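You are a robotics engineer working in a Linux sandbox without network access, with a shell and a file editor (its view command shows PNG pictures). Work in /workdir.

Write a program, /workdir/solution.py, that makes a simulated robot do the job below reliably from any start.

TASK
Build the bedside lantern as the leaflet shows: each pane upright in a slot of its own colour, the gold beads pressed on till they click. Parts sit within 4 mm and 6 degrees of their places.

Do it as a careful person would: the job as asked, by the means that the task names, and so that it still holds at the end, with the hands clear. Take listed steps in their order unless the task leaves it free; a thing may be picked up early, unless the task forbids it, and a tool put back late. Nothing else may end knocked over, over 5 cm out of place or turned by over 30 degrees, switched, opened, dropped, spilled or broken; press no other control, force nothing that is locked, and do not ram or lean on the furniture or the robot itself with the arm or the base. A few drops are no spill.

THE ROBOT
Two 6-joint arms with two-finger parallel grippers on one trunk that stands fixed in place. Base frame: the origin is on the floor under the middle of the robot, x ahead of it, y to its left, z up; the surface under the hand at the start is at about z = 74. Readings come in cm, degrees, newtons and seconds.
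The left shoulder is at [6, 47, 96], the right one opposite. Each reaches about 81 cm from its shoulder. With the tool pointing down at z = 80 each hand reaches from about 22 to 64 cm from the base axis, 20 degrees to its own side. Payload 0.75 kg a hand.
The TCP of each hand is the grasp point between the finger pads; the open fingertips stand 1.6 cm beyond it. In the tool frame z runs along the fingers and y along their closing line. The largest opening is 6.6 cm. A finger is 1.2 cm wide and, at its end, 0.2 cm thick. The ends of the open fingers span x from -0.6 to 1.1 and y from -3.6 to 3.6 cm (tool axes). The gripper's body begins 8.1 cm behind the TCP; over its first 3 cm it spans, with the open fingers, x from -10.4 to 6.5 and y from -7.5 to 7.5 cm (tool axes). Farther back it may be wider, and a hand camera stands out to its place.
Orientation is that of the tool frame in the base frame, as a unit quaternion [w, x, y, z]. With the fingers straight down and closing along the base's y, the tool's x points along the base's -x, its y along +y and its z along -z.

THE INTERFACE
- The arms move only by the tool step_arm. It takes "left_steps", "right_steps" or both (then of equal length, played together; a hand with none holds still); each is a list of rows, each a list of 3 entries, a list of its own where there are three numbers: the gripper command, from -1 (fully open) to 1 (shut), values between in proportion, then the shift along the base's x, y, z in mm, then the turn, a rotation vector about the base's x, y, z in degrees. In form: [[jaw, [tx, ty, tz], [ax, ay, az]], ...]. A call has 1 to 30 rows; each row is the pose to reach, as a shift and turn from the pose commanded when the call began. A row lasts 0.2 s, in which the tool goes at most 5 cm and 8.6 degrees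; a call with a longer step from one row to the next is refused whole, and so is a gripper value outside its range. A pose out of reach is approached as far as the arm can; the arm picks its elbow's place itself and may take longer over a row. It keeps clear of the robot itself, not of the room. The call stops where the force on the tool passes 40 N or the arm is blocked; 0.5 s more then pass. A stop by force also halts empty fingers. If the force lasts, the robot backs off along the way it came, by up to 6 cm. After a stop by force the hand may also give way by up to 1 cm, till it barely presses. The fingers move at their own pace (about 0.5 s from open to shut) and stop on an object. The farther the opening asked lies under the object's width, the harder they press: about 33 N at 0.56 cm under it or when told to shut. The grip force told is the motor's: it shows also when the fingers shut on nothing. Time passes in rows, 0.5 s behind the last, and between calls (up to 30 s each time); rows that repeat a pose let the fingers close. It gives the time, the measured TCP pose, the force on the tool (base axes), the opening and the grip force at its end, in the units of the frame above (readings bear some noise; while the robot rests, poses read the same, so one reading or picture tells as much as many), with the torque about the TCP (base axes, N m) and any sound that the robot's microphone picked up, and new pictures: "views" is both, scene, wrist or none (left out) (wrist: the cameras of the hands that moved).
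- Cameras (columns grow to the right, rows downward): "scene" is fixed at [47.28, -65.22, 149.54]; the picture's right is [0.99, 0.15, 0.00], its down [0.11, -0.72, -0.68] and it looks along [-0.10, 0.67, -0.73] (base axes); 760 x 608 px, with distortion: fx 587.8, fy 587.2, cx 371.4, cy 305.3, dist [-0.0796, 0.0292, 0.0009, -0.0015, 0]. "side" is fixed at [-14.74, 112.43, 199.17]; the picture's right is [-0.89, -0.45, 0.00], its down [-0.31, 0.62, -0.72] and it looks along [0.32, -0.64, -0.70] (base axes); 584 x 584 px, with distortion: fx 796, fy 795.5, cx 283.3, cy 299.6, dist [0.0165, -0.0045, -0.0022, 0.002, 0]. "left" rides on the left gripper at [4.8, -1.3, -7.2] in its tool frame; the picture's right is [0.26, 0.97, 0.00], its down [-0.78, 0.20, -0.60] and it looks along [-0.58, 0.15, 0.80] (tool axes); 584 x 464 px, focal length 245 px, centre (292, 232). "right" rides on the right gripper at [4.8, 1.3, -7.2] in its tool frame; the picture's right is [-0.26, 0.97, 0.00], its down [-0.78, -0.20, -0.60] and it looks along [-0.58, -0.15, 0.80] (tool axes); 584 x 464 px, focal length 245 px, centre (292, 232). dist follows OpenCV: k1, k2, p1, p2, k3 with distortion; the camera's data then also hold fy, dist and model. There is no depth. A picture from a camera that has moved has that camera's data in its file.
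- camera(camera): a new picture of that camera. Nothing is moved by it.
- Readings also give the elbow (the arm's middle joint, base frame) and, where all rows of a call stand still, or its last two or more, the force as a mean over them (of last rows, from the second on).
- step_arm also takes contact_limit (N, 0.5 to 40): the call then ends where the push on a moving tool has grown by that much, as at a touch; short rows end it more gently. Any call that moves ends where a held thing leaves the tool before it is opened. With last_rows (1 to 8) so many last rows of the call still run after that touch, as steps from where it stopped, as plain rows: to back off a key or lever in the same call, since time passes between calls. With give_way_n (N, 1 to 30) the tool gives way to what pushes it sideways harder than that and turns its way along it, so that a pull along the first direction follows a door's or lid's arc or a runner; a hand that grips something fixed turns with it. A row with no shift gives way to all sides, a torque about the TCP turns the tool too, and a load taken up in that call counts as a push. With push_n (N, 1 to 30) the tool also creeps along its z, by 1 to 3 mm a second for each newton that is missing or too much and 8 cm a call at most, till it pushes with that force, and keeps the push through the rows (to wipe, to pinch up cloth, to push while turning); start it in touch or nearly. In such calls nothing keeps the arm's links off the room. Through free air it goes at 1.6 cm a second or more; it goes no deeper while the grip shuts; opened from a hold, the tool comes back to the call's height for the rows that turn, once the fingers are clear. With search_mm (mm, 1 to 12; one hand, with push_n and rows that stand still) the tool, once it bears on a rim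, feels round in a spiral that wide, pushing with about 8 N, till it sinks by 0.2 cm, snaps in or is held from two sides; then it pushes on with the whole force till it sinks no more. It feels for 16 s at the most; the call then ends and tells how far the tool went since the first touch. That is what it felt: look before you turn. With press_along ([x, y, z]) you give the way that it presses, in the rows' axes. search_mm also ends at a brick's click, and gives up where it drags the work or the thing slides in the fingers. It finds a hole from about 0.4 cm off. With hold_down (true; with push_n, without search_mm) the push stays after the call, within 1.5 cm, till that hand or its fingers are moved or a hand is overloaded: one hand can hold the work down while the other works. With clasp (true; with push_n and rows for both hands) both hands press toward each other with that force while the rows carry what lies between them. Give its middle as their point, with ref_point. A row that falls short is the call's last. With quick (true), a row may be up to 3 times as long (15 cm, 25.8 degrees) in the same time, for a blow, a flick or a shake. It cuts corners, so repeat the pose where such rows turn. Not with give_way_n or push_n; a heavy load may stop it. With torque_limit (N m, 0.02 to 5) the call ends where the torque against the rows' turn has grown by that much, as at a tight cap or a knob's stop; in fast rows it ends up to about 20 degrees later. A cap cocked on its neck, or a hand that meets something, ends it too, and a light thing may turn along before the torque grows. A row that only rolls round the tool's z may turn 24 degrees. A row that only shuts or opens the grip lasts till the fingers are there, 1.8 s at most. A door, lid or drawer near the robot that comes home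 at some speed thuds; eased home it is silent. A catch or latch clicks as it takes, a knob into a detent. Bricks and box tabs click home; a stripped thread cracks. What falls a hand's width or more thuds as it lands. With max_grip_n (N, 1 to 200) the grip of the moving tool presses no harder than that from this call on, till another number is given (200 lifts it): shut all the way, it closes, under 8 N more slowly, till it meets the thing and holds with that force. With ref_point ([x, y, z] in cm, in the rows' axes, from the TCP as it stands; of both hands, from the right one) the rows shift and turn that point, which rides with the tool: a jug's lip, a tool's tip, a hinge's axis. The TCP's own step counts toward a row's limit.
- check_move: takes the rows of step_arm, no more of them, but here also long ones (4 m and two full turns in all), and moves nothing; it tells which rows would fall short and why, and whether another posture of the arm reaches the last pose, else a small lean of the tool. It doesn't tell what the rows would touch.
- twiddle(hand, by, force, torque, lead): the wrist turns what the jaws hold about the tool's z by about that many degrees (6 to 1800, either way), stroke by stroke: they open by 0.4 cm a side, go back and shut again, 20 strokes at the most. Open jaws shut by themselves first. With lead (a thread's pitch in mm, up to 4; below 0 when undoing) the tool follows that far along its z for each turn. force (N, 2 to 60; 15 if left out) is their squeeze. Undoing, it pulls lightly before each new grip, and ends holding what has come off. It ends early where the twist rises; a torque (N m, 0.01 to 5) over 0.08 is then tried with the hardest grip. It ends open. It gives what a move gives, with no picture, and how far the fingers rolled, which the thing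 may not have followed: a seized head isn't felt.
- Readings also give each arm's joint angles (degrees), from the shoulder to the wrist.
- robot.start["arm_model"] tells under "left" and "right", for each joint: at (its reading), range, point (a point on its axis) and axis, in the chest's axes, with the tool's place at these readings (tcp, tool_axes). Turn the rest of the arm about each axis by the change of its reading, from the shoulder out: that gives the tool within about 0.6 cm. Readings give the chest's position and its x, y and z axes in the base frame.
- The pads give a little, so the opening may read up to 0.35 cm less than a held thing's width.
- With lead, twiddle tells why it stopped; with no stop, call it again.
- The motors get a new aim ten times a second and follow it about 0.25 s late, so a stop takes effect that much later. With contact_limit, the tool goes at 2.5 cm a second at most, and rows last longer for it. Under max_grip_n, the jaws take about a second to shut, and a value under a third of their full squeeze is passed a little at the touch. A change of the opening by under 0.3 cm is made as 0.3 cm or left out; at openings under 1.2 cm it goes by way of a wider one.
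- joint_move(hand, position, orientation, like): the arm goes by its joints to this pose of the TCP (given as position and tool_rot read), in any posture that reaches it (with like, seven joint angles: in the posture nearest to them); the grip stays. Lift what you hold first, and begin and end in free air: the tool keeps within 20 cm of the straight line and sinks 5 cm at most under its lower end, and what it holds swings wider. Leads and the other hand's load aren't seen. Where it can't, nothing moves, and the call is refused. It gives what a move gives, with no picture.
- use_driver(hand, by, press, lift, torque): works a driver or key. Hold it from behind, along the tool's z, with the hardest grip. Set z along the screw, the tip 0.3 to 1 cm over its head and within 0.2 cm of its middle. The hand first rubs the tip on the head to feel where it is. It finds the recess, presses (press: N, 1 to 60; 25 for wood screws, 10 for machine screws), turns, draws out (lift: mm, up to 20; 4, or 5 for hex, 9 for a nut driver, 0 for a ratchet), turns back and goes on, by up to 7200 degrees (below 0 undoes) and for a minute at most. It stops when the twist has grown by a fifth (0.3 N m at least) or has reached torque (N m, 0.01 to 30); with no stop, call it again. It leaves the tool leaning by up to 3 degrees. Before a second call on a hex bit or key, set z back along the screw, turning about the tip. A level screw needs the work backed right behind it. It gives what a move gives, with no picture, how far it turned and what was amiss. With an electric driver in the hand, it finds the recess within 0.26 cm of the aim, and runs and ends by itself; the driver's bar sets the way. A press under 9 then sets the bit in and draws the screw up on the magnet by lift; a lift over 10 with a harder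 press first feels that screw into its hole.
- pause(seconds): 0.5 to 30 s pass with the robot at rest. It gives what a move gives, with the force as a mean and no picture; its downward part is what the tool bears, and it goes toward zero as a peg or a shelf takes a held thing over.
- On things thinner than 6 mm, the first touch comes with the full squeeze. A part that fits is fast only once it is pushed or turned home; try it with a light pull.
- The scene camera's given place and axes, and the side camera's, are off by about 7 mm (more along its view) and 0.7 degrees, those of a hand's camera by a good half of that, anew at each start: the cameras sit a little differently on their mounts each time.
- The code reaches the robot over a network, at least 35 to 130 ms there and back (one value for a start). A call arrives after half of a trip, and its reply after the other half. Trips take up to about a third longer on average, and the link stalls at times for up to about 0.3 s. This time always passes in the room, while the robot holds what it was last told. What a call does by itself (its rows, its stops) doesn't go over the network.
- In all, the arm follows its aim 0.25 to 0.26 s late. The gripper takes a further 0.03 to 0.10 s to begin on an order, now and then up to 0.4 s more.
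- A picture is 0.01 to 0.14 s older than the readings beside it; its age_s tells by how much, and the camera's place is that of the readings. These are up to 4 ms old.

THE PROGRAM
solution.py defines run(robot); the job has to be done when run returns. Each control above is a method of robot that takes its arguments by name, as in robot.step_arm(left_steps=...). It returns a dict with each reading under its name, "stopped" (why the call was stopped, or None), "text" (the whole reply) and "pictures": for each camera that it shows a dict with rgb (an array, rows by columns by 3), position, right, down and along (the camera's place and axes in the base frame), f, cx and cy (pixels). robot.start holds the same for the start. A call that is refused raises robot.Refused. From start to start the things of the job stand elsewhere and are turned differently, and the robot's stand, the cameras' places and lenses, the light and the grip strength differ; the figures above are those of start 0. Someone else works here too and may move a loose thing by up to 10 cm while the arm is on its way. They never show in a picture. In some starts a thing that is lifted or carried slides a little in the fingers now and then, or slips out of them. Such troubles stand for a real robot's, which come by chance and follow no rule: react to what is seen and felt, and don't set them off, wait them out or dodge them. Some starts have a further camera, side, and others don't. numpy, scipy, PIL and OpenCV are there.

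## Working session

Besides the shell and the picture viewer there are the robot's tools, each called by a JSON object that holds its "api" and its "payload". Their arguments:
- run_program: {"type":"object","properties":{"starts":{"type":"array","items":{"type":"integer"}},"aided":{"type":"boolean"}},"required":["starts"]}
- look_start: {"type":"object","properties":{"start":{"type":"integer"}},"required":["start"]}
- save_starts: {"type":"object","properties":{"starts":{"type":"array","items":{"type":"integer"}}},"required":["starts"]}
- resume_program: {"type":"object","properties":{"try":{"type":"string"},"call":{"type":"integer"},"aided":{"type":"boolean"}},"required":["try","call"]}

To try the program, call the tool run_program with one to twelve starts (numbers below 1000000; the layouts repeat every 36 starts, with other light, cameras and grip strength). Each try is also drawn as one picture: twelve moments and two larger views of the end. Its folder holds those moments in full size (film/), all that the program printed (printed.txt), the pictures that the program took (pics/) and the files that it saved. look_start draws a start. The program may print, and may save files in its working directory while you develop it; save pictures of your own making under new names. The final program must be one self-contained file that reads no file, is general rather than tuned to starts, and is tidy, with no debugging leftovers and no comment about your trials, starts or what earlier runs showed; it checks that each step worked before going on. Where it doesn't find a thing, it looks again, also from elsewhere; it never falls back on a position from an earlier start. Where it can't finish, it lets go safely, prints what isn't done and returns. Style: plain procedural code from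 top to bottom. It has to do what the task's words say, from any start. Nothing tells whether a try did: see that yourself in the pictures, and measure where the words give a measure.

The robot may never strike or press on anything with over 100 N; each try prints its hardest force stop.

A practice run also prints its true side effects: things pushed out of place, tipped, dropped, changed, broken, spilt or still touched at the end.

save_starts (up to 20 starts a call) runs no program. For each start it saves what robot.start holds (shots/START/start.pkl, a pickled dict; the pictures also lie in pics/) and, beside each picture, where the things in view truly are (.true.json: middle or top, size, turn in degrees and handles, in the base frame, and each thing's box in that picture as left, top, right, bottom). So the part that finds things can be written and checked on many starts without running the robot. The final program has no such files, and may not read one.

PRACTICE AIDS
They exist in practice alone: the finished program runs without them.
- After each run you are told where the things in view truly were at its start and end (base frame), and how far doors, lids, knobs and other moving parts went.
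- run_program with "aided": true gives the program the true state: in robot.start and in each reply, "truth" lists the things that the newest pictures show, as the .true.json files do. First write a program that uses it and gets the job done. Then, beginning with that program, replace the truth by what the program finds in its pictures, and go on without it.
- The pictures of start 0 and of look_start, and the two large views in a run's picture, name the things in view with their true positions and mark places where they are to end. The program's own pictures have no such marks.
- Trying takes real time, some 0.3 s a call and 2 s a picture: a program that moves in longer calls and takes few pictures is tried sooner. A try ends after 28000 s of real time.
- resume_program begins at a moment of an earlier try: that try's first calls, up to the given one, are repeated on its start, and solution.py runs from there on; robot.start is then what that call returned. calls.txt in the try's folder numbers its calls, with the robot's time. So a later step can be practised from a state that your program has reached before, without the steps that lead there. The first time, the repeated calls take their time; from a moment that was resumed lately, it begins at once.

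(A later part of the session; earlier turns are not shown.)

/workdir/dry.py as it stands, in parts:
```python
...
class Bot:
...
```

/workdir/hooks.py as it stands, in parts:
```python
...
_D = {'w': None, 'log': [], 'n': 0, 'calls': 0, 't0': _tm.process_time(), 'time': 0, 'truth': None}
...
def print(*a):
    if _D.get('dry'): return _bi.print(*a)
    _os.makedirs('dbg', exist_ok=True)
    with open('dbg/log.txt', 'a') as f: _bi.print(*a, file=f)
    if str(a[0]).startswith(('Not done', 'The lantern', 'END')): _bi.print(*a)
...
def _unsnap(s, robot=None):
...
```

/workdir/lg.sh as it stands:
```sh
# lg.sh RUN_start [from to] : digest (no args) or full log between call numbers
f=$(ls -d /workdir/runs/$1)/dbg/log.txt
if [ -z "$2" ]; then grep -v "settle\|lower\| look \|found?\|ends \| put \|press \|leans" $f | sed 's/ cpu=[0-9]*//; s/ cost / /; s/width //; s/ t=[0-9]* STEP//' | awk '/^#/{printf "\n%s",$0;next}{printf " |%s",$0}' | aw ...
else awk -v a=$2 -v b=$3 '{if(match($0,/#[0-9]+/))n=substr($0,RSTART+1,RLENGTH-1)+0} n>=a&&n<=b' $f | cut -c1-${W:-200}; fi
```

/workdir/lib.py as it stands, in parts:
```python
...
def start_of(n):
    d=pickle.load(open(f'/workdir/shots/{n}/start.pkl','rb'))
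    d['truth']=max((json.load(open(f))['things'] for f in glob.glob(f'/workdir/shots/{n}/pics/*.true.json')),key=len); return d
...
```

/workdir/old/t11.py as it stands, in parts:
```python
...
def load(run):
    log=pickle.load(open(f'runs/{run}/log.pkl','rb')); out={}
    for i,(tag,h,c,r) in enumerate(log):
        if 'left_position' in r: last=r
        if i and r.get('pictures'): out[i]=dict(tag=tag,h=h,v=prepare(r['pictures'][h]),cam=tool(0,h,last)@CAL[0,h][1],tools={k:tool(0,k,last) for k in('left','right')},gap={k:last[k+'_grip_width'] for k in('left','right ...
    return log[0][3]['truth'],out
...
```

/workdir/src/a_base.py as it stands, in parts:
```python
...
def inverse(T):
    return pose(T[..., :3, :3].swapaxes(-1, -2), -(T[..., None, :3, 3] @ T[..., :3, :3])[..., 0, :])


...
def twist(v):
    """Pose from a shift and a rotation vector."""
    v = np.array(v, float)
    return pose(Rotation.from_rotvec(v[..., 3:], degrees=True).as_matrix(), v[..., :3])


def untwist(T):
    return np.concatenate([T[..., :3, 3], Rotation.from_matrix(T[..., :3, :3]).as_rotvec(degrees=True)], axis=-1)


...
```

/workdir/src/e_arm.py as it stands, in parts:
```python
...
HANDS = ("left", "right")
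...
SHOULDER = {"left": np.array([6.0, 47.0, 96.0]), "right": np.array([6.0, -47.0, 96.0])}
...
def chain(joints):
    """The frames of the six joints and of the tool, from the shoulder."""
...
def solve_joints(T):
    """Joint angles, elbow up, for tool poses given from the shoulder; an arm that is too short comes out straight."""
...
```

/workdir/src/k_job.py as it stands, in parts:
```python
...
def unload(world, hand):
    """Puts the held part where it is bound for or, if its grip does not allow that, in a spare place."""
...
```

{"api": "run_program", "payload": {"starts": [40,45,62,71,43,46]}}

```text
start 40: the program ran to its end; ended at 1120 s after 863 calls; force stops 0; side effects: none; picture: runs/020_start40/film.png
truly, at the start (base frame, cm): lantern plinth middle [46.5, -2.0, 76.5], turned -90.0 degrees; electric candle middle [56.8, -18.8, 78.0], turned 77.0 degrees; lantern post middle [33.5, -17.0, 81.7], turned -90.0 degrees; lantern post middle [33.5, -21.4, 81.7], turned -90.0 degrees; lantern post middle [33.5, -25.8, 81.7], turned -90.0 degrees; lantern post middle [33.5, -30.2, 81.7], turned -90.0 degrees; lantern post middle [33.5, -34.6, 81.7], turned -90.0 degrees; lantern post middle [33.5, -39.0, 81.7], turned -90.0 degrees; green pane middle [36.8, 34.0, 80.4], turned -90.0 degrees; blue pane middle [36.8, 25.0, 80.4], turned -90.0 degrees; orange pane middle [36.8, 16.0, 80.4], turned -90.0 degrees; green pane middle [51.8, 25.0, 80.4], turned -90.0 degrees; blue pane middle [51.8, 16.0, 80.4], turned -90.0 degrees; orange pane middle [51.8, 34.0, 80.4], turned -90.0 degrees; lantern roof middle [51.5, -34.6, 77.4], turned 97.0 degrees; gold bead middle [35.0, 5.1, 75.4], turned 26.0 degrees
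truly, at the end (base frame, cm): lantern plinth middle [46.5, -2.0, 76.5], turned -90.0 degrees; electric candle middle [46.5, -1.9, 80.0], turned 74.0 degrees; lantern post middle [53.3, -5.9, 83.7], turned -14.0 degrees; lantern post middle [46.5, 5.8, 83.7], turned 1.0 degrees; lantern post middle [39.8, 1.9, 83.7], turned 14.0 degrees; lantern post middle [53.3, 1.9, 83.7], turned 0.0 degrees; lantern post middle [46.5, -9.8, 83.7], turned -76.0 degrees; lantern post middle [39.8, -5.9, 83.7], turned -59.0 degrees; green pane middle [43.2, 3.9, 82.4], turned -150.0 degrees; blue pane middle [53.3, -2.1, 82.4], turned -90.0 degrees; orange pane middle [43.1, -7.8, 82.4], turned 151.0 degrees; green pane middle [49.9, -7.8, 82.4], turned -150.0 degrees; blue pane middle [39.8, -1.9, 82.4], turned -90.0 degrees; orange pane middle [49.9, 3.9, 82.4], turned -30.0 degrees; lantern roof middle [46.5, -2.0, 91.2], turned -150.0 degrees; gold bead middle [53.3, -5.9, 90.2], turned -68.0 degrees
Not done: bead, bead, bead.
END t=1120 cpu=73 calls=863

start 45: the program ran to its end; ended at 1174 s after 857 calls; force stops 0; side effects: none; picture: runs/020_start45/film.png
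truly, at the start (base frame, cm): lantern plinth middle [46.3, -2.1, 76.5], turned -89.0 degrees; electric candle middle [51.7, -17.3, 78.0], turned 9.0 degrees; lantern post middle [33.4, -17.2, 81.7], turned -89.0 degrees; lantern post middle [33.5, -21.6, 81.7], turned -89.0 degrees; lantern post middle [33.5, -26.0, 81.7], turned -89.0 degrees; lantern post middle [33.6, -30.4, 81.7], turned -89.0 degrees; lantern post middle [33.6, -34.8, 81.7], turned -89.0 degrees; lantern post middle [33.7, -39.2, 81.7], turned -89.0 degrees; green pane middle [36.2, 33.9, 80.4], turned -89.0 degrees; blue pane middle [36.3, 24.9, 80.4], turned -89.0 degrees; orange pane middle [36.4, 15.9, 80.4], turned -89.0 degrees; green pane middle [51.3, 25.0, 80.4], turned -89.0 degrees; blue pane middle [51.4, 16.0, 80.4], turned -89.0 degrees; orange pane middle [51.2, 34.0, 80.4], turned -89.0 degrees; lantern roof middle [48.7, -37.6, 77.4], turned 48.0 degrees; gold bead middle [26.7, -2.4, 75.4], turned 88.0 degrees
truly, at the end (base frame, cm): lantern plinth middle [46.3, -2.0, 76.5], turned -89.0 degrees; electric candle middle [46.4, -2.1, 80.0], turned -65.0 degrees; lantern post middle [46.3, 5.8, 83.7], turned -119.0 degrees; lantern post middle [39.6, -6.0, 83.7], turned -73.0 degrees; lantern post middle [46.4, -9.8, 83.7], turned -89.0 degrees; lantern post middle [39.5, 1.8, 83.7], turned -134.0 degrees; lantern post middle [53.1, -5.9, 83.7], turned -134.0 degrees; lantern post middle [53.1, 1.9, 83.7], turned -120.0 degrees; green pane middle [42.9, 3.8, 82.4], turned -149.0 degrees; blue pane middle [53.0, -2.1, 82.4], turned 91.0 degrees; orange pane middle [43.0, -8.0, 82.4], turned 151.0 degrees; green pane middle [49.8, -7.8, 82.4], turned -150.0 degrees;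 blue pane middle [39.5, -2.1, 82.4], turned -90.0 degrees; orange pane middle [49.6, 3.9, 82.4], turned -30.0 degrees; lantern roof middle [46.4, -2.1, 91.2], turned 30.0 degrees; gold bead middle [46.4, -9.8, 90.2], turned -38.0 degrees
The lantern is built.
END t=1174 cpu=67 calls=857

start 62: the program ran to its end; ended at 1606 s after 835 calls; force stops 0; side effects: none; picture: runs/020_start62/film.png
truly, at the start (base frame, cm): lantern plinth middle [62.2, -7.3, 76.5], turned 3.0 degrees; electric candle middle [72.1, -20.4, 78.0], turned 104.0 degrees; lantern post middle [48.0, -20.5, 81.7], turned -91.0 degrees; lantern post middle [47.9, -24.9, 81.7], turned -91.0 degrees; lantern post middle [47.8, -29.3, 81.7], turned -91.0 degrees; lantern post middle [47.7, -33.7, 81.7], turned -91.0 degrees; lantern post middle [47.6, -38.0, 81.7], turned -91.0 degrees; lantern post middle [47.5, -42.4, 81.7], turned -91.0 degrees; green pane middle [52.5, 30.5, 80.4], turned -91.0 degrees; blue pane middle [52.2, 21.5, 80.4], turned -91.0 degrees; orange pane middle [52.0, 12.5, 80.4], turned -91.0 degrees; green pane middle [67.2, 21.1, 80.4], turned -91.0 degrees; blue pane middle [67.0, 12.1, 80.4], turned -91.0 degrees; orange pane middle [67.4, 30.1, 80.4], turned -91.0 degrees; lantern roof middle [64.3, -39.0, 77.4], turned -91.0 degrees; gold bead middle [48.2, 0.3, 75.4], turned -60.0 degrees
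truly, at the end (base frame, cm): lantern plinth middle [56.1, -7.9, 76.6], turned 4.0 degrees; electric candle middle [53.0, -5.4, 78.6], turned -31.0 degrees; lantern post middle [48.0, -20.5, 81.7], turned -91.0 degrees; lantern post middle [47.9, -24.9, 81.7], turned -91.0 degrees; lantern post middle [47.8, -29.2, 81.7], turned -91.0 degrees; lantern post middle [47.7, -33.6, 81.7], turned -91.0 degrees; lantern post middle [47.6, -38.0, 81.7], turned -91.0 degrees; lantern post middle [47.5, -42.4, 81.7], turned -91.0 degrees; green pane middle [52.2, 30.5, 80.4], turned -91.0 degrees; blue pane middle [52.0, 21.5, 80.4], turned -91.0 degrees; orange pane middle [62.8, -8.7, 83.0], turned -117.0 degrees; green pane middle [56.8, -14.0, 78.4], turned -144.0 degrees; blue pane middle [50.0, -5.0, 82.6], turned -116.0 degrees; orange pane middle [67.2, 30.1, 80.4], turned -91.0 degrees; lantern roof middle [64.3, -39.0, 77.4], turned -91.0 degrees; gold bead middle [46.1, 29.2, 75.4], turned 45.0 degrees
Not done: candle, blue pane, orange pane, green pane, blue pane, orange pane, green pane, post, post, post, post, post, post, roof, bead, bead, bead, bead, bead, bead.
END t=1606 cpu=202 calls=835

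start 71: the program ran to its end; ended at 1266 s after 940 calls; force stops 0; side effects: none; picture: runs/020_start71/film.png
truly, at the start (base frame, cm): lantern plinth middle [61.5, -7.0, 76.5], turned -90.0 degrees; electric candle middle [72.8, -26.7, 78.0], turned -22.0 degrees; lantern post middle [48.5, -22.0, 81.7], turned -90.0 degrees; lantern post middle [48.5, -26.4, 81.7], turned -90.0 degrees; lantern post middle [48.5, -30.8, 81.7], turned -90.0 degrees; lantern post middle [48.5, -35.2, 81.7], turned -90.0 degrees; lantern post middle [48.5, -39.6, 81.7], turned -90.0 degrees; lantern post middle [48.5, -44.0, 81.7], turned -90.0 degrees; green pane middle [51.8, 29.0, 80.4], turned -90.0 degrees; blue pane middle [51.8, 20.0, 80.4], turned -90.0 degrees; orange pane middle [51.8, 11.0, 80.4], turned -90.0 degrees; green pane middle [66.8, 20.0, 80.4], turned -90.0 degrees; blue pane middle [66.8, 11.0, 80.4], turned -90.0 degrees; orange pane middle [66.8, 29.0, 80.4], turned -90.0 degrees; lantern roof middle [63.2, -45.7, 77.4], turned 58.0 degrees; gold bead middle [49.6, 7.7, 75.4], turned 10.0 degrees
truly, at the end (base frame, cm): lantern plinth middle [56.7, -5.5, 76.5], turned -103.0 degrees; electric candle middle [56.8, -5.5, 80.0], turned -3.0 degrees; lantern post middle [64.2, -3.3, 83.7], turned 15.0 degrees; lantern post middle [51.0, -0.1, 83.7], turned -1.0 degrees; lantern post middle [62.4, -10.9, 83.7], turned 1.0 degrees; lantern post middle [54.9, -13.1, 83.7], turned 18.0 degrees; lantern post middle [49.2, -7.7, 83.7], turned -29.0 degrees; lantern post middle [58.5, 2.1, 83.7], turned -162.0 degrees; green pane middle [54.8, 1.0, 82.4], turned -163.0 degrees; blue pane middle [50.1, -4.0, 82.4], turned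 -103.0 degrees; orange pane middle [61.3, -0.5, 82.4], turned -44.0 degrees; green pane middle [58.7, -12.0, 82.4], turned -164.0 degrees; blue pane middle [63.3, -7.1, 82.4], turned -104.0 degrees; orange pane middle [52.1, -10.4, 82.4], turned -43.0 degrees; lantern roof middle [56.7, -5.5, 91.2], turned 16.0 degrees; gold bead middle [49.2, -7.7, 90.2], turned 99.0 degrees
The lantern is built.
END t=1266 cpu=74 calls=940

start 43: the program ran to its end; ended at 1086 s after 789 calls; force stops 0; side effects: none; picture: runs/020_start43/film.png
truly, at the start (base frame, cm): lantern plinth middle [56.5, -2.0, 76.5], turned -90.0 degrees; electric candle middle [58.9, -16.9, 78.0], turned 177.0 degrees; lantern post middle [43.5, -17.0, 81.7], turned -90.0 degrees; lantern post middle [43.5, -21.4, 81.7], turned -90.0 degrees; lantern post middle [43.5, -25.8, 81.7], turned -90.0 degrees; lantern post middle [43.5, -30.2, 81.7], turned -90.0 degrees; lantern post middle [43.5, -34.6, 81.7], turned -90.0 degrees; lantern post middle [43.5, -39.0, 81.7], turned -90.0 degrees; green pane middle [46.8, 34.0, 80.4], turned -90.0 degrees; blue pane middle [46.8, 25.0, 80.4], turned -90.0 degrees; orange pane middle [46.8, 16.0, 80.4], turned -90.0 degrees; green pane middle [61.8, 25.0, 80.4], turned -90.0 degrees; blue pane middle [61.8, 16.0, 80.4], turned -90.0 degrees; orange pane middle [61.8, 34.0, 80.4], turned -90.0 degrees; lantern roof middle [58.8, -34.8, 77.4], turned -113.0 degrees; gold bead middle [37.3, 15.4, 75.4], turned 17.0 degrees
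truly, at the end (base frame, cm): lantern plinth middle [56.5, -2.0, 76.5], turned -90.0 degrees; electric candle middle [56.5, -1.9, 80.0], turned -154.0 degrees; lantern post middle [63.3, 1.9, 83.7], turned -76.0 degrees; lantern post middle [63.3, -5.9, 83.7], turned 15.0 degrees; lantern post middle [49.8, 1.9, 83.7], turned -3.0 degrees; lantern post middle [56.5, -9.8, 83.7], turned -3.0 degrees; lantern post middle [49.8, -5.9, 83.7], turned 14.0 degrees; lantern post middle [56.5, 5.8, 83.7], turned -179.0 degrees; green pane middle [53.1, 3.9, 82.4], turned -150.0 degrees; blue pane middle [63.3, -2.0, 82.4], turned 90.0 degrees; orange pane middle [59.9, 3.9, 82.4], turned -30.0 degrees; green pane middle [59.9, -7.9, 82.4], turned -150.0 degrees; blue pane middle [49.8, -2.0, 82.4], turned -90.0 degrees; orange pane middle [53.2, -7.8, 82.4], turned -30.0 degrees; lantern roof middle [56.5, -2.1, 91.2], turned -30.0 degrees; gold bead middle [56.5, 5.8, 90.2], turned 68.0 degrees
The lantern is built.
END t=1086 cpu=59 calls=789

start 46: the program ran to its end; ended at 924 s after 638 calls; force stops 0; side effects: none; picture: runs/020_start46/film.png
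truly, at the start (base frame, cm): lantern plinth middle [51.5, -7.0, 76.5], turned -90.0 degrees; electric candle middle [59.5, -21.5, 78.0], turned -90.0 degrees; lantern post middle [38.5, -22.0, 81.7], turned -90.0 degrees; lantern post middle [38.5, -26.4, 81.7], turned -90.0 degrees; lantern post middle [38.5, -30.8, 81.7], turned -90.0 degrees; lantern post middle [38.5, -35.2, 81.7], turned -90.0 degrees; lantern post middle [38.5, -39.6, 81.7], turned -90.0 degrees; lantern post middle [38.5, -44.0, 81.7], turned -90.0 degrees; green pane middle [41.8, 29.0, 80.4], turned -90.0 degrees; blue pane middle [41.8, 20.0, 80.4], turned -90.0 degrees; orange pane middle [41.8, 11.0, 80.4], turned -90.0 degrees; green pane middle [56.8, 20.0, 80.4], turned -90.0 degrees; blue pane middle [56.8, 11.0, 80.4], turned -90.0 degrees; orange pane middle [56.8, 29.0, 80.4], turned -90.0 degrees; lantern roof middle [51.6, -43.6, 77.4], turned -95.0 degrees; gold bead middle [30.3, -7.6, 75.1], turned -180.0 degrees
truly, at the end (base frame, cm): lantern plinth middle [51.0, -6.9, 76.5], turned -93.0 degrees; electric candle middle [51.0, -6.8, 80.0], turned -62.0 degrees; lantern post middle [58.0, -3.4, 83.7], turned -5.0 degrees; lantern post middle [51.5, 0.9, 83.7], turned 8.0 degrees; lantern post middle [57.5, -11.2, 83.7], turned -13.0 degrees; lantern post middle [44.5, -2.6, 83.7], turned 7.0 degrees; lantern post middle [44.1, -10.4, 83.7], turned -60.0 degrees; lantern post middle [50.6, -14.7, 83.7], turned -59.0 degrees; green pane middle [47.8, -0.4, 82.4], turned -153.0 degrees; blue pane middle [57.3, -7.2, 82.4], turned 87.0 degrees; orange pane middle [47.0, -12.9, 82.4], turned 147.0 degrees; green pane middle [54.1, -12.9, 82.4], turned -153.0 degrees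; blue pane middle [43.8, -6.5, 82.4], turned -93.0 degrees; orange pane middle [54.5, -1.6, 82.4], turned -33.0 degrees; lantern roof middle [51.0, -6.9, 91.2], turned 27.0 degrees; gold bead middle [32.6, -4.5, 75.4], turned -60.0 degrees
Not done: green pane, bead, bead, bead, bead, bead.
END t=924 cpu=66 calls=638
```

View /workdir/runs/020_start45/film.png

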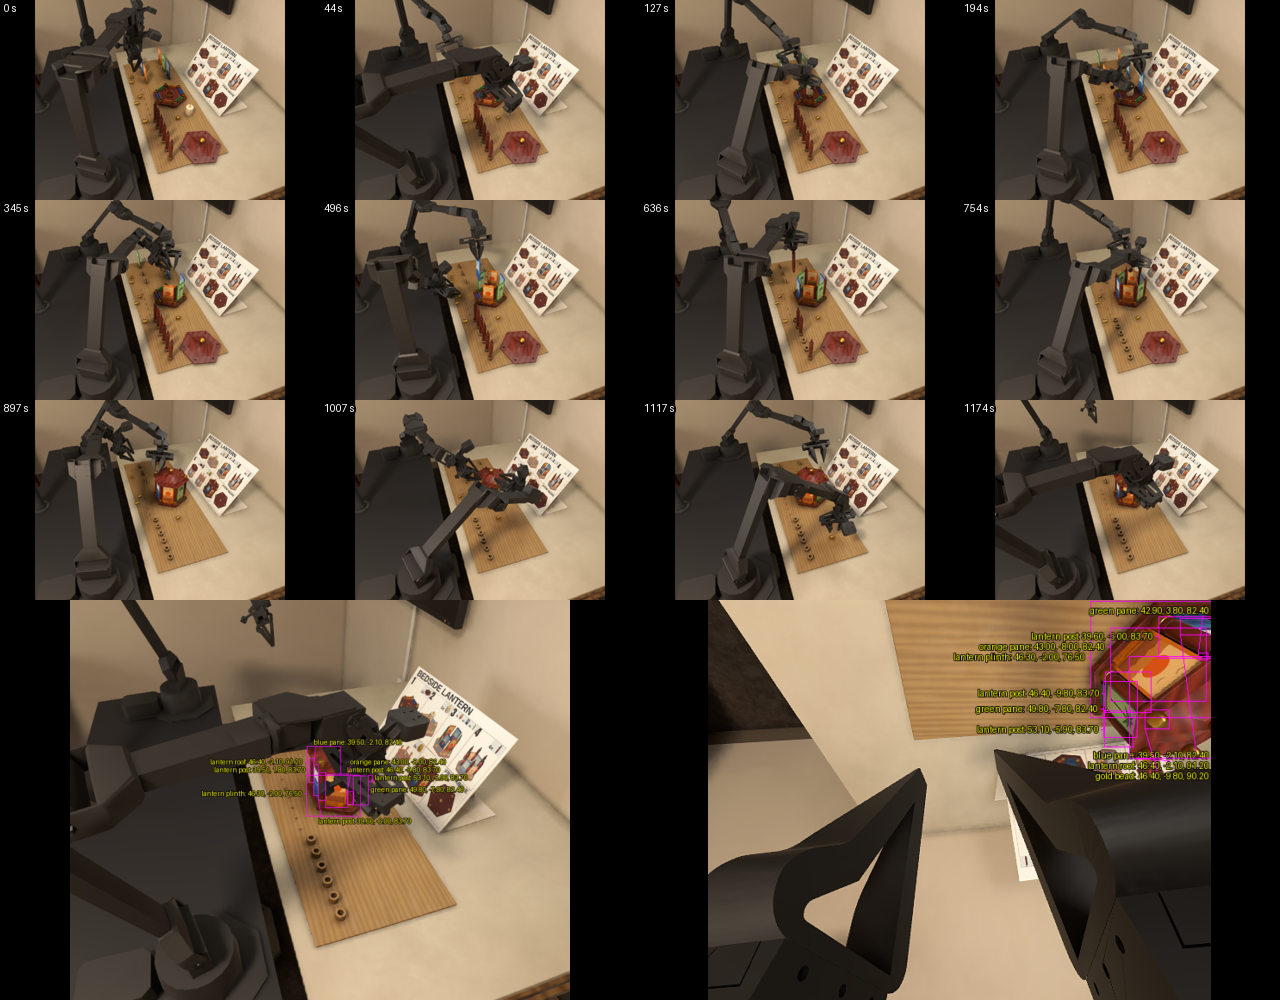

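```bash
cd /workdir; for s in 40 46; do echo == $s; W=330 N=11 sh lg.sh 020_start$s; done; echo == 62; W=300 N=100 sh lg.sh 020_start62 | head -14
```

```text
== 40
#761 bead pin0 | plan bead 5 0.20 right 1.75 tilt 15 -> pin2 |Trouble: row 4 steps farther than a row can; nothing moved.
#772 bead pin0 |Trouble: row 4 steps farther than a row can; nothing moved.
#774 bead pin0
#786 bead pin0 | plan bead 5 0.20 right 1.75 tilt 15 -> pin2 |Trouble: row 4 steps farther than a row can; nothing moved.
#797 bead pin0 |Trouble: row 4 steps farther than a row can; nothing moved.
#799 bead pin0
#811 bead pin0 | plan bead 5 0.20 right 1.75 tilt 15 -> pin2 |Trouble: row 4 steps farther than a row can; nothing moved.
#822 bead pin0 |Trouble: row 4 steps farther than a row can; nothing moved.
#824 bead pin0
#836 bead pin0 | plan bead 5 0.20 right 1.75 tilt 15 -> pin2 |Trouble: row 4 steps farther than a row can; nothing moved.
#847 bead pin0 |Trouble: row 4 steps farther than a row can; nothing moved. |Trouble: row 4 steps farther than a row can; nothing moved. |Not done: bead, bead, bead. |END t=1120 calls=863
== 46
#278 green pane slot2 | plan pane 2 0.92 left 5.63 tilt 30 -> slot2
#304 post socket0 | plan post 0 0.61 right 0.67 tilt 45 -> socket0 |The post met the rim; aiming again.
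#342 post socket1 | plan post 1 0.47 right 0.67 tilt 45 -> socket1
  (x4)
#486 roof top | plan roof 0.14 right 2.17 tilt 30 -> top
#516 bead pin0 | plan bead 2 0.51 right 1.75 tilt 52 -> pin5 |   #543 step_arm: heard: snap
#548 bead pin0 | plan bead 1 1.31 right 1.75 tilt -45 -> pin4 |Trouble: the bead lies otherwise than it seemed.
#555 bead pin0 | plan bead 4 2.00 right 1.75 tilt 90 -> pin4 |The bead met the rim; aiming again. |   #587 step_arm: heard: pop |The bead met the rim; aiming again. |The bead met the rim; aiming again. |Trouble: row 4 steps farther than a row can; nothing moved.
#619 bead pin0
  (x11)
#632 bead pin0 |   #637 step_arm: heard: thud, thud |Trouble: row 2 steps farther than a row can; nothing moved. |Not done: green pane, bead, bead, bead, bead, bead. |END t=924 calls=638
== 62
  (x1)
#44 candle ring | drag (np.float64(2.2522350243706297), array([-3.76, -1.37,  0.  ])) 0.5097270943685899
#59 candle ring | plan candle 0.50 right 3.79 tilt 45 -> ring
#84 blue pane slot0 | plan pane 4 5.79 left 5.63 tilt 45 -> slot1
#113 blue pane slot0 | plan pane 4 1.21 right 5.63 tilt 45 -> slot5 |The plinth has been moved.
#145 blue pane slot0 | rescue bead 3 later 4.0 now 0.5 way 8.7 | plan bead 3 8.65 left 2.37 tilt -180 -> spare[-15.  34.   1.]
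#169 blue pane slot0 | plan pane 0 4.76 left 5.63 tilt 45 -> slot4 |The orange pane met the rim; aiming again.
#206 blue pane slot0 | plan pane 0 0.83 right 0.52 tilt 45 -> slot1
#235 blue pane slot0 | plan pane 3 3.98 left 5.63 tilt 45 -> slot4
#262 blue pane slot0 | plan pane 3 0.14 right 0.52 tilt 30 -> slot0
#293 blue pane slot0 | plan pane 3 0.19 right 0.52 tilt 30 -> slot0 |Trouble: the plinth is not where it was.
#309 blue pane slot0 |The green pane is not where it was. |The candle is not where it was. |The orange pane is not where it was. |The orange pane is not where it was. |The orange pane is not where it was. |The blue pane met the rim; aiming again. |The plinth has been moved. |Trouble: row 5 steps far
#399 candle ring |The plinth has been moved. |The candle is not where it was. |The green pane is not where it was. |The candle is not where it was. |The orange pane is not where it was. |The candle is not where it was. |The plinth has been moved. |Trouble: the plinth is not where it was.
#486 candle ring |The plinth has been moved. |The orange pane is not where it was. |The green pane is not where it was. |The blue pane met the rim; aiming again. |The blue pane met the rim; aiming again. |The blue pane met the rim; aiming again. |The blue pane met the rim; aiming again. |Trouble: th
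```

```bash
cd /workdir && export OMP_NUM_THREADS=1 OPENBLAS_NUM_THREADS=1; W=170 sh lg.sh 020_start46 556 619 | grep -v "settle\|leans\|ends" | head -48; cat > tmp.py <<'E'
from dry import *
import traceback
w=lib._unsnap(pickle.load(open('runs/020_start40/dbg/step0772.pkl','rb'))); bot=Bot(start_of(4)); w['robot']=bot; lib._D.update(dry=True,w=w)
for h in HANDS: bot.T[h]=w[h]['command']; print(h,w[h]['joints'],solve_joints(w[h]['command']),w[h]['holds'])
bot.width=1.7
st=bot.step_arm
def step(**k):
    R=list(k.values())[0]; a=np.array([[0]*6]+[r[1]+r[2] for r in R]); a[:,:3]/=10; P=twist(a)
    print(list(k)[0],np.linalg.norm(np.diff(a[:,:3],axis=0),axis=1).round(1)[:6],np.linalg.norm(untwist(inverse(P[:-1])@P[1:])[:,3:],axis=1).round(1)[:6], np.linalg.norm(np.diff(a[:,3:],axis=0),axis=1).max().round(1), np.linalg.norm(a[:,3:],axis=1).max().round(1)); return st(**k)
bot.step_arm=step; lib.look=lambda world,c,u=(): {}
try: lib.unload(w,'right')
except Exception: traceback.print_exc()
E
python3 tmp.py 2>&1 | head -12
```

```text
  #556 look scene n17 mean 0.53 LOW pane 2 0.37/14
 plan bead 4 cost 2.00 right width 1.75 tilt 90 -> pin4
  #561 look right n9 mean 0.64
  #563 look right n9 mean 0.60 LOW bead 4 0.34/100
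  #567 look right n4 mean 0.54 bead 4 0.31/89 d[0.02 0.02 0.03] sd 0.26 LOW bead 4 0.31/89
  #571 look right n9 mean 0.60 bead 4 0.35/75 d[-0.1   0.26 -0.05] sd 0.13 LOW bead 4 0.35/75
  #572 look left  n9 mean 0.51 bead 4 0.36/35 d[ 0.01 -0.11 -0.01] sd 0.05 LOW post 4 0.30/29 LOW bead 4 0.36/35
  #575 look left  n9 mean 0.50 bead 4 0.27/35 d[-0.    0.01 -0.  ] sd 0.07 LOW post 4 0.28/29 LOW bead 4 0.27/35
  #576 look right n9 mean 0.43 bead 4 0.33/74 d[-0.01 -0.02 -0.  ] sd 0.05 LOW pane 0 0.28/76 LOW bead 4 0.33/74
   #577 lower 1.71 miss [ 0.11 -0.01  0.52] F [-6.8 -1.   6.4]
The bead met the rim; aiming again.
  #579 look left  n9 mean 0.51 bead 4 0.37/34 d[ 0.05 -0.16 -0.2 ] sd 0.06 LOW post 4 0.33/29 LOW bead 4 0.37/34
  #580 look right n9 mean 0.49 bead 4 0.47/69 d[-0.03 -0.04  2.4 ] sd 0.05 LOW pane 0 0.28/69
  #584 look left  n9 mean 0.43 bead 4 0.49/35 d[ 0.01 -0.35 -0.1 ] sd 0.07 LOW post 4 0.25/29 LOW post 0 0.21/17 LOW pane 0 0.37/21 LOW bead 2 0.28/32
  #585 look right n9 mean 0.46 bead 4 0.66/47 d[-0.17  0.    0.09] sd 0.05 LOW pane 0 0.18/78
   #587 step_arm: heard: pop
  #589 look left  n9 mean 0.14 bead 4 0.13/41 d[ 0. -0.  0.] sd 0.07 LOW post 5 0.01/22 LOW post 1 0.01/27 LOW post 4 0.04/29 LOW post 0 0.01/14 LOW roof 0.08/100 LOW pan
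  #590 look right n9 mean 0.15 bead 4 0.02/13 d[-0.02 -0.04  0.02] sd 0.07 LOW post 5 0.01/39 LOW post 4 0.34/26 LOW post 2 0.14/17 LOW roof 0.06/51 LOW pane 0 0.12/146 L
   #592 lower 1.71 miss [-0.21  0.11  0.29] F [ 3.5  0.8 -3.7]
   #593 lower 1.16 miss [0.04 0.05 0.32] F [-7.  -1.4  5.3]
   #594 lower 0.60 miss [0.14 0.01 0.88] F [-6.2 -2.1 10.1]
The bead met the rim; aiming again.
  #596 look left  n9 mean 0.29 bead 4 0.26/35 d[ 0.08 -0.03 -0.  ] sd 0.18 LOW post 5 0.13/42 LOW post 4 0.08/29 LOW post 0 0.11/16 LOW pane 0 0.05/30 LOW bead 2 0.17/30 
  #597 look right n10 mean 0.30 bead 4 0.10/43 d[ 0.21  0.01 -0.04] sd 0.17 LOW plinth 0.31/23 LOW pane 0 0.13/44 LOW bead 4 0.10/43
  #599 look left  n9 mean 0.33 bead 4 0.31/30 d[ 0.02 -0.    0.  ] sd 0.17 LOW post 5 0.15/50 LOW post 4 0.04/32 LOW pane 0 0.00/19 LOW bead 4 0.31/30
  #600 look right n11 mean 0.38 bead 4 0.48/33 d[-0.18  0.46 -1.36] sd 0.07 LOW pane 0 0.17/23
  #602 look left  n9 mean 0.34 bead 4 0.60/31 d[ 0.52 -1.49  0.49] sd 0.09 LOW post 5 0.14/49 LOW post 4 0.05/34 LOW pane 0 0.00/19
  #603 look right n9 mean 0.42 bead 4 0.44/75 d[-0.01  0.03 -0.  ] sd 0.06 LOW post 4 0.33/13 LOW pane 0 0.15/30
   #604 lower 1.71 miss [-0.06 -0.54  0.63] F [-6.9 -2.8  3.8]
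The bead met the rim; aiming again.
  #609 look left  n9 mean 0.42 bead 4 0.66/31 d[ 0.13 -0.07 -0.01] sd 0.09 LOW post 4 0.07/33 LOW pane 0 0.01/21
  #610 look right n8 mean 0.31 bead 4 0.64/60 d[-0.03  0.01  0.04] sd 0.06 LOW pane 0 0.04/27 LOW bead 2 0.24/47
  #614 look left  n9 mean 0.43 bead 4 0.57/36 d[ 0.04  0.01 -0.01] sd 0.07 LOW post 4 0.06/33 LOW pane 0 0.01/20
  #615 look right n7 mean 0.37 bead 4 0.59/61 d[-0.    0.    0.02] sd 0.05 LOW pane 0 0.06/33
Trouble: row 4 steps farther than a row can; nothing moved.
#619 t=904 cpu=62 STEP bead pin0
Traceback (most recent call last):
  File "/workdir/tmp.py", line 11, in <module>
    try: lib.unload(w,'right')
         ~~~~~~~~~~^^^^^^^^^^^
  File "/workdir/src/k_job.py", line 143, in unload
    return put(world, hand, place, final)
  File "/workdir/src/j_skills.py", line 185, in put
    raise RuntimeError(f"the {kind} does not go in")
RuntimeError: the bead does not go in
left [-74.8   41.81  82.09  72.89  92.85 -85.66] [-74.24  59.93  56.01  90.45 111.49  -8.1 ] None
right [  9.88  22.51 109.29  14.83  36.04 -46.68] [ 10.01  20.54 108.91  14.74  36.03 -46.58] bead 5
left_steps [1.  1.  1.  7.  2.7 2.5] [ 7.2  7.4  7.5 59.1  5.8  5.6] 59.4 108.1
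```

```bash
cd /workdir && export OMP_NUM_THREADS=1 OPENBLAS_NUM_THREADS=1; grep -n "ends bead 4\|found? bead 4" runs/020_start46/dbg/log.txt | cut -c1-100 | head -20; python3 vl.py 020_start46 563 563n 571 571n -z "bead 4" -s 0.6 | cut -c1-50; cat > tmp.py <<'E'
from lib import *
import re
for r in sorted(glob.glob('runs/020*')):
  L=pickle.load(open(r+'/dbg/moves.pkl','rb')); o=''
  for c,h,cmd,q,F,gap,_ in L:
    d=np.abs(cmd[-1]-q).max()
    if d>5: o+='%s #%d %s n%d cmd %s q %s F %s\n'%(r[-7:],c,h,len(cmd),cmd[-1].round(0),q.round(0),F.round(0))
  print('\n'.join(o.split('\n')[:3]))
E
python3 tmp.py
```

```text
23:    found? bead 4 left  0.68 0.71/23 [30.39 -7.37 74.98]
36:    ends bead 4 right [ 0.53 28.    0.42 34.  ] 3.1
46:    ends bead 4 right [ 0.57 26.    0.43 33.  ] 6.7
516:    ends bead 4 right [ 0.48 66.    0.64 51.  ] -1.8
523:    ends bead 4 left  [ 0.63 32.    0.56 33.  ] 4.2
525:    ends bead 4 right [ 0.66 47.    0.44 71.  ] 14.8
547:    ends bead 4 right [ 0.4  36.    0.37 30.  ] 15.7
552:    ends bead 4 left  [ 0.68 28.    0.39 46.  ] 23.8
554:    ends bead 4 right [ 0.51 74.    0.31 46.  ] 33.1
563 right camera bead3:0.78/9 bead4:0.34/100 bead5
563 right camera bead3:0.78/9 bead4:0.34/100 bead5
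571 right camera bead2:0.62/47 bead4:0.35/75 pane4
571 right camera bead2:0.62/47 bead4:0.35/75 pane4
start40 #649 left n30 cmd [-74.  72.  30.  97. 112.  16.] q [-74.  70.  30.  84. 110. -19.] F [1. 1. 1.]
start40 #650 left n16 cmd [-74.  61.  64. 110. 104.  56.] q [-74.  70.  31.  86. 111. -13.] F [-0.  0.  2.]
start40 #651 left n30 cmd [-74.  66.  52. 106. 108.  41.] q [-74.  63.  40.  77. 107. -38.] F [-2. 10.  1.]


start46 #604 right n12 cmd [ 24.  79.  53. 143. 121.  55.] q [ 18.  70.  65. 123. 113.  49.] F [-7. -3.  4.]
start46 #605 right n8 cmd [ 24.  78.  54. 143. 121.  55.] q [ 18.  69.  65. 123. 113.  49.] F [-7. -2.  4.]
start46 #606 right n3 cmd [ 24.  81.  50. 143. 121.  55.] q [ 18.  70.  64. 123. 114.  48.] F [-2. -0.  2.]
```

View /workdir/v/a.png

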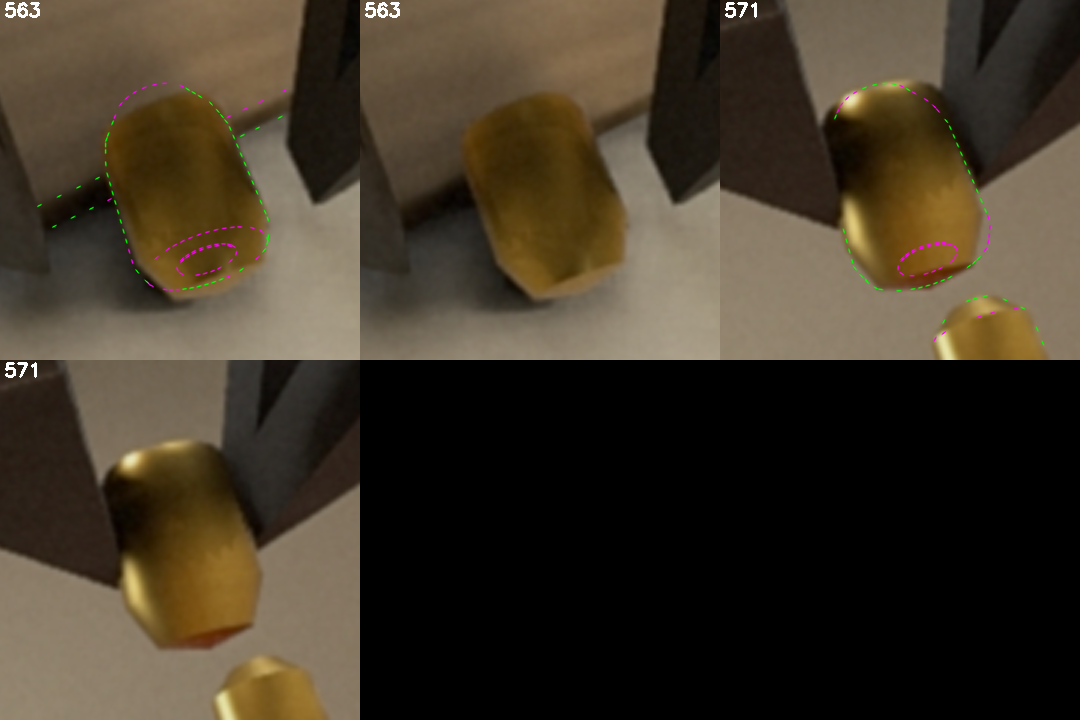

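```bash
cd /workdir && export OMP_NUM_THREADS=1 OPENBLAS_NUM_THREADS=1; cat > tmp.py <<'E'
from vl import *
L=pickle.load(open('runs/020_start40/dbg/moves.pkl','rb'))
w=lib._unsnap(pickle.load(open(sorted(glob.glob('runs/020_start40/dbg/step06*.pkl'))[1],'rb')))
for c,h,cmd,q,F,gap,_ in L:
    if 646<=c<=650:
        print(c,h,'q',q.round(0),'tcp',(chain(q)[6][:3,3]+SHOULDER[h]).round(0),'F',F)
        if h=='left':
            for x in cmd[::4]: print('     ',x.round(0),(chain(x)[6][:3,3]+SHOULDER[h]).round(0),chain(x)[6][:3,2].round(1))
print(start_of(4)['arm_model']['left']['joints'][1] if 'joints' in start_of(4)['arm_model']['left'] else str(start_of(4)['arm_model']['left'])[:600])
E
python3 tmp.py; W=200 sh lg.sh 020_start40 644 655 | grep -v "settle\|ends"; W=200 sh lg.sh 020_start62 113 146 | grep -v "settle\|ends\|lower"
```

```text
646 right q [ 31.  29.  66.  41.  81. -83.] tcp [ 43. -10. 102.] F [ 4.4  2.5 -1.5]
649 left q [-74.  70.  30.  84. 110. -19.] tcp [38.  1. 95.] F [0.7 1.2 1.3]
      [ -74.   45.   65.   72.   84. -102.] [39.  1. 96.] [ 0.9  0.3 -0.3]
      [-74.  50.  57.  71.  91. -84.] [39.  1. 96.] [ 0.9  0.4 -0.3]
      [-74.  55.  48.  73.  98. -67.] [39.  1. 96.] [ 0.9  0.5 -0.3]
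      [-74.  61.  40.  76. 104. -49.] [38.  1. 96.] [ 0.8  0.5 -0.2]
      [-74.  67.  31.  81. 109. -31.] [38.  1. 96.] [ 0.8  0.6 -0.1]
      [-74.  72.  24.  86. 111. -13.] [38.  1. 96.] [ 0.8  0.6 -0. ]
      [-74.  75.  23.  92. 112.   2.] [38.  1. 95.] [0.8 0.6 0.1]
      [-74.  73.  28.  96. 112.  13.] [38.  1. 97.] [0.8 0.6 0.2]
650 left q [-74.  70.  31.  86. 111. -13.] tcp [38.  1. 95.] F [-0.3  0.4  1.6]
      [-75.  72.  32.  98. 111.  19.] [38.  1. 97.] [0.8 0.6 0.2]
      [-75.  69.  41. 102. 110.  28.] [38.  1. 97.] [0.8 0.5 0.3]
      [-74.  67.  49. 105. 108.  38.] [38.  1. 96.] [0.8 0.4 0.4]
      [-74.  64.  58. 108. 106.  48.] [38.  0. 96.] [0.9 0.3 0.4]
{'at': [39.0, 0.61, 0.0, 91.87, 0.03, 88.34, 38.89], 'range': [[-175.0, 175.0], [-104.0, 70.0], [0.0, 0.0], [2.0, 178.0], [-175.0, 175.0], [-105.0, 126.0], [-175.0, 175.0]], 'point': [[6.0, 47.0, -4.81], [6.0, 47.0, 0.0], [6.0, 47.0, 0.0], [10.88, 43.05, 29.93], [26.4, 30.48, 29.07], [34.17, 24.19, 28.64], [34.05, 24.28, 18.16]], 'axis': [[0.0, 0.0, -1.0], [0.6294, 0.7771, 0.0], [0.0, 0.0, 0.0], [0.6294, 0.7771, 0.0], [-0.7764, 0.6288, 0.0432], [0.6293, 0.7771, -0.0005], [0.0115, -0.0086, 0.9999]], 'slides': [False, False, False, False, False, False, False], 'tcp': [33.95, 24.36, 8.67], 'tool_
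  #644 look scene n15 mean 0.49 bead 2 0.33/16 d[ 0.05 -0.06  0.  ] sd 0.17 LOW bead 0 0.18/19 LOW bead 1 0.31/19 LOW bead 2 0.33/16
  #647 look left  n10 mean 0.56 bead 2 0.50/43 d[0.15 0.12 2.29] sd 0.07 LOW bead 1 0.31/37
  #648 look right n12 mean 0.66 bead 2 0.63/35 d[-0.09 -0.07 -0.04] sd 0.06
  #113 look left  n7 mean 0.29 LOW bead 5 0.01/13 LOW board 0.04/163 LOW candle 0.14/22 LOW pane 4 0.35/218
 put pane 4 [ 0.01 -0.02  0.09  0.33 -4.97  0.44] plinth [-3.28 -3.23  0.01  0.04  0.03 93.72]
#113 t=183 cpu=17 STEP blue pane slot0
   leans t= 183      .   5.0/?     .      .      .      . 
  #114 look scene n13 mean 0.59
 plan pane 4 cost 1.21 right width 5.63 tilt 45 -> slot5
  #121 look right n12 mean 0.60
  #123 look right n12 mean 0.65
    found? plinth right 0.00 0.69/99 [56.96 -8.06 74.67]
The plinth has been moved.
  #126 look right n12 mean 0.55 pane 4 0.69/250 d[ -6.67 -11.27   0.03] sd 0.10 LOW plinth 0.10/105
  #130 look right n7 mean 0.70 pane 4 0.76/249 d[ 0.05  0.   -0.02] sd 0.09
  #131 look left  n12 mean 0.65 pane 4 0.63/188 d[-0.02  0.02 -0.04] sd 0.04
  #136 look left  n12 mean 0.65 pane 4 0.66/188 d[ 0.01  0.03 -0.01] sd 0.05
  #137 look right n7 mean 0.70 pane 4 0.76/250 d[-0.01 -0.02  0.01] sd 0.03
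  #144 look left  n12 mean 0.65
  #145 look right n12 mean 0.68
 put pane 4 [-0.01 -0.02  0.04  0.05 -0.5  -0.1 ] plinth [ -4.43  -2.76  -0.    -0.18  -0.14 -86.11]
#145 t=233 cpu=20 STEP blue pane slot0
   leans t= 233   0.5/?     .      .      .      .      . 
  #146 look scene n17 mean 0.55
 rescue bead 3 later 4.0 now 0.5 way 8.7
 plan bead 3 cost 8.65 left width 2.37 tilt -180 -> spare[-15.  34.   1.]
```

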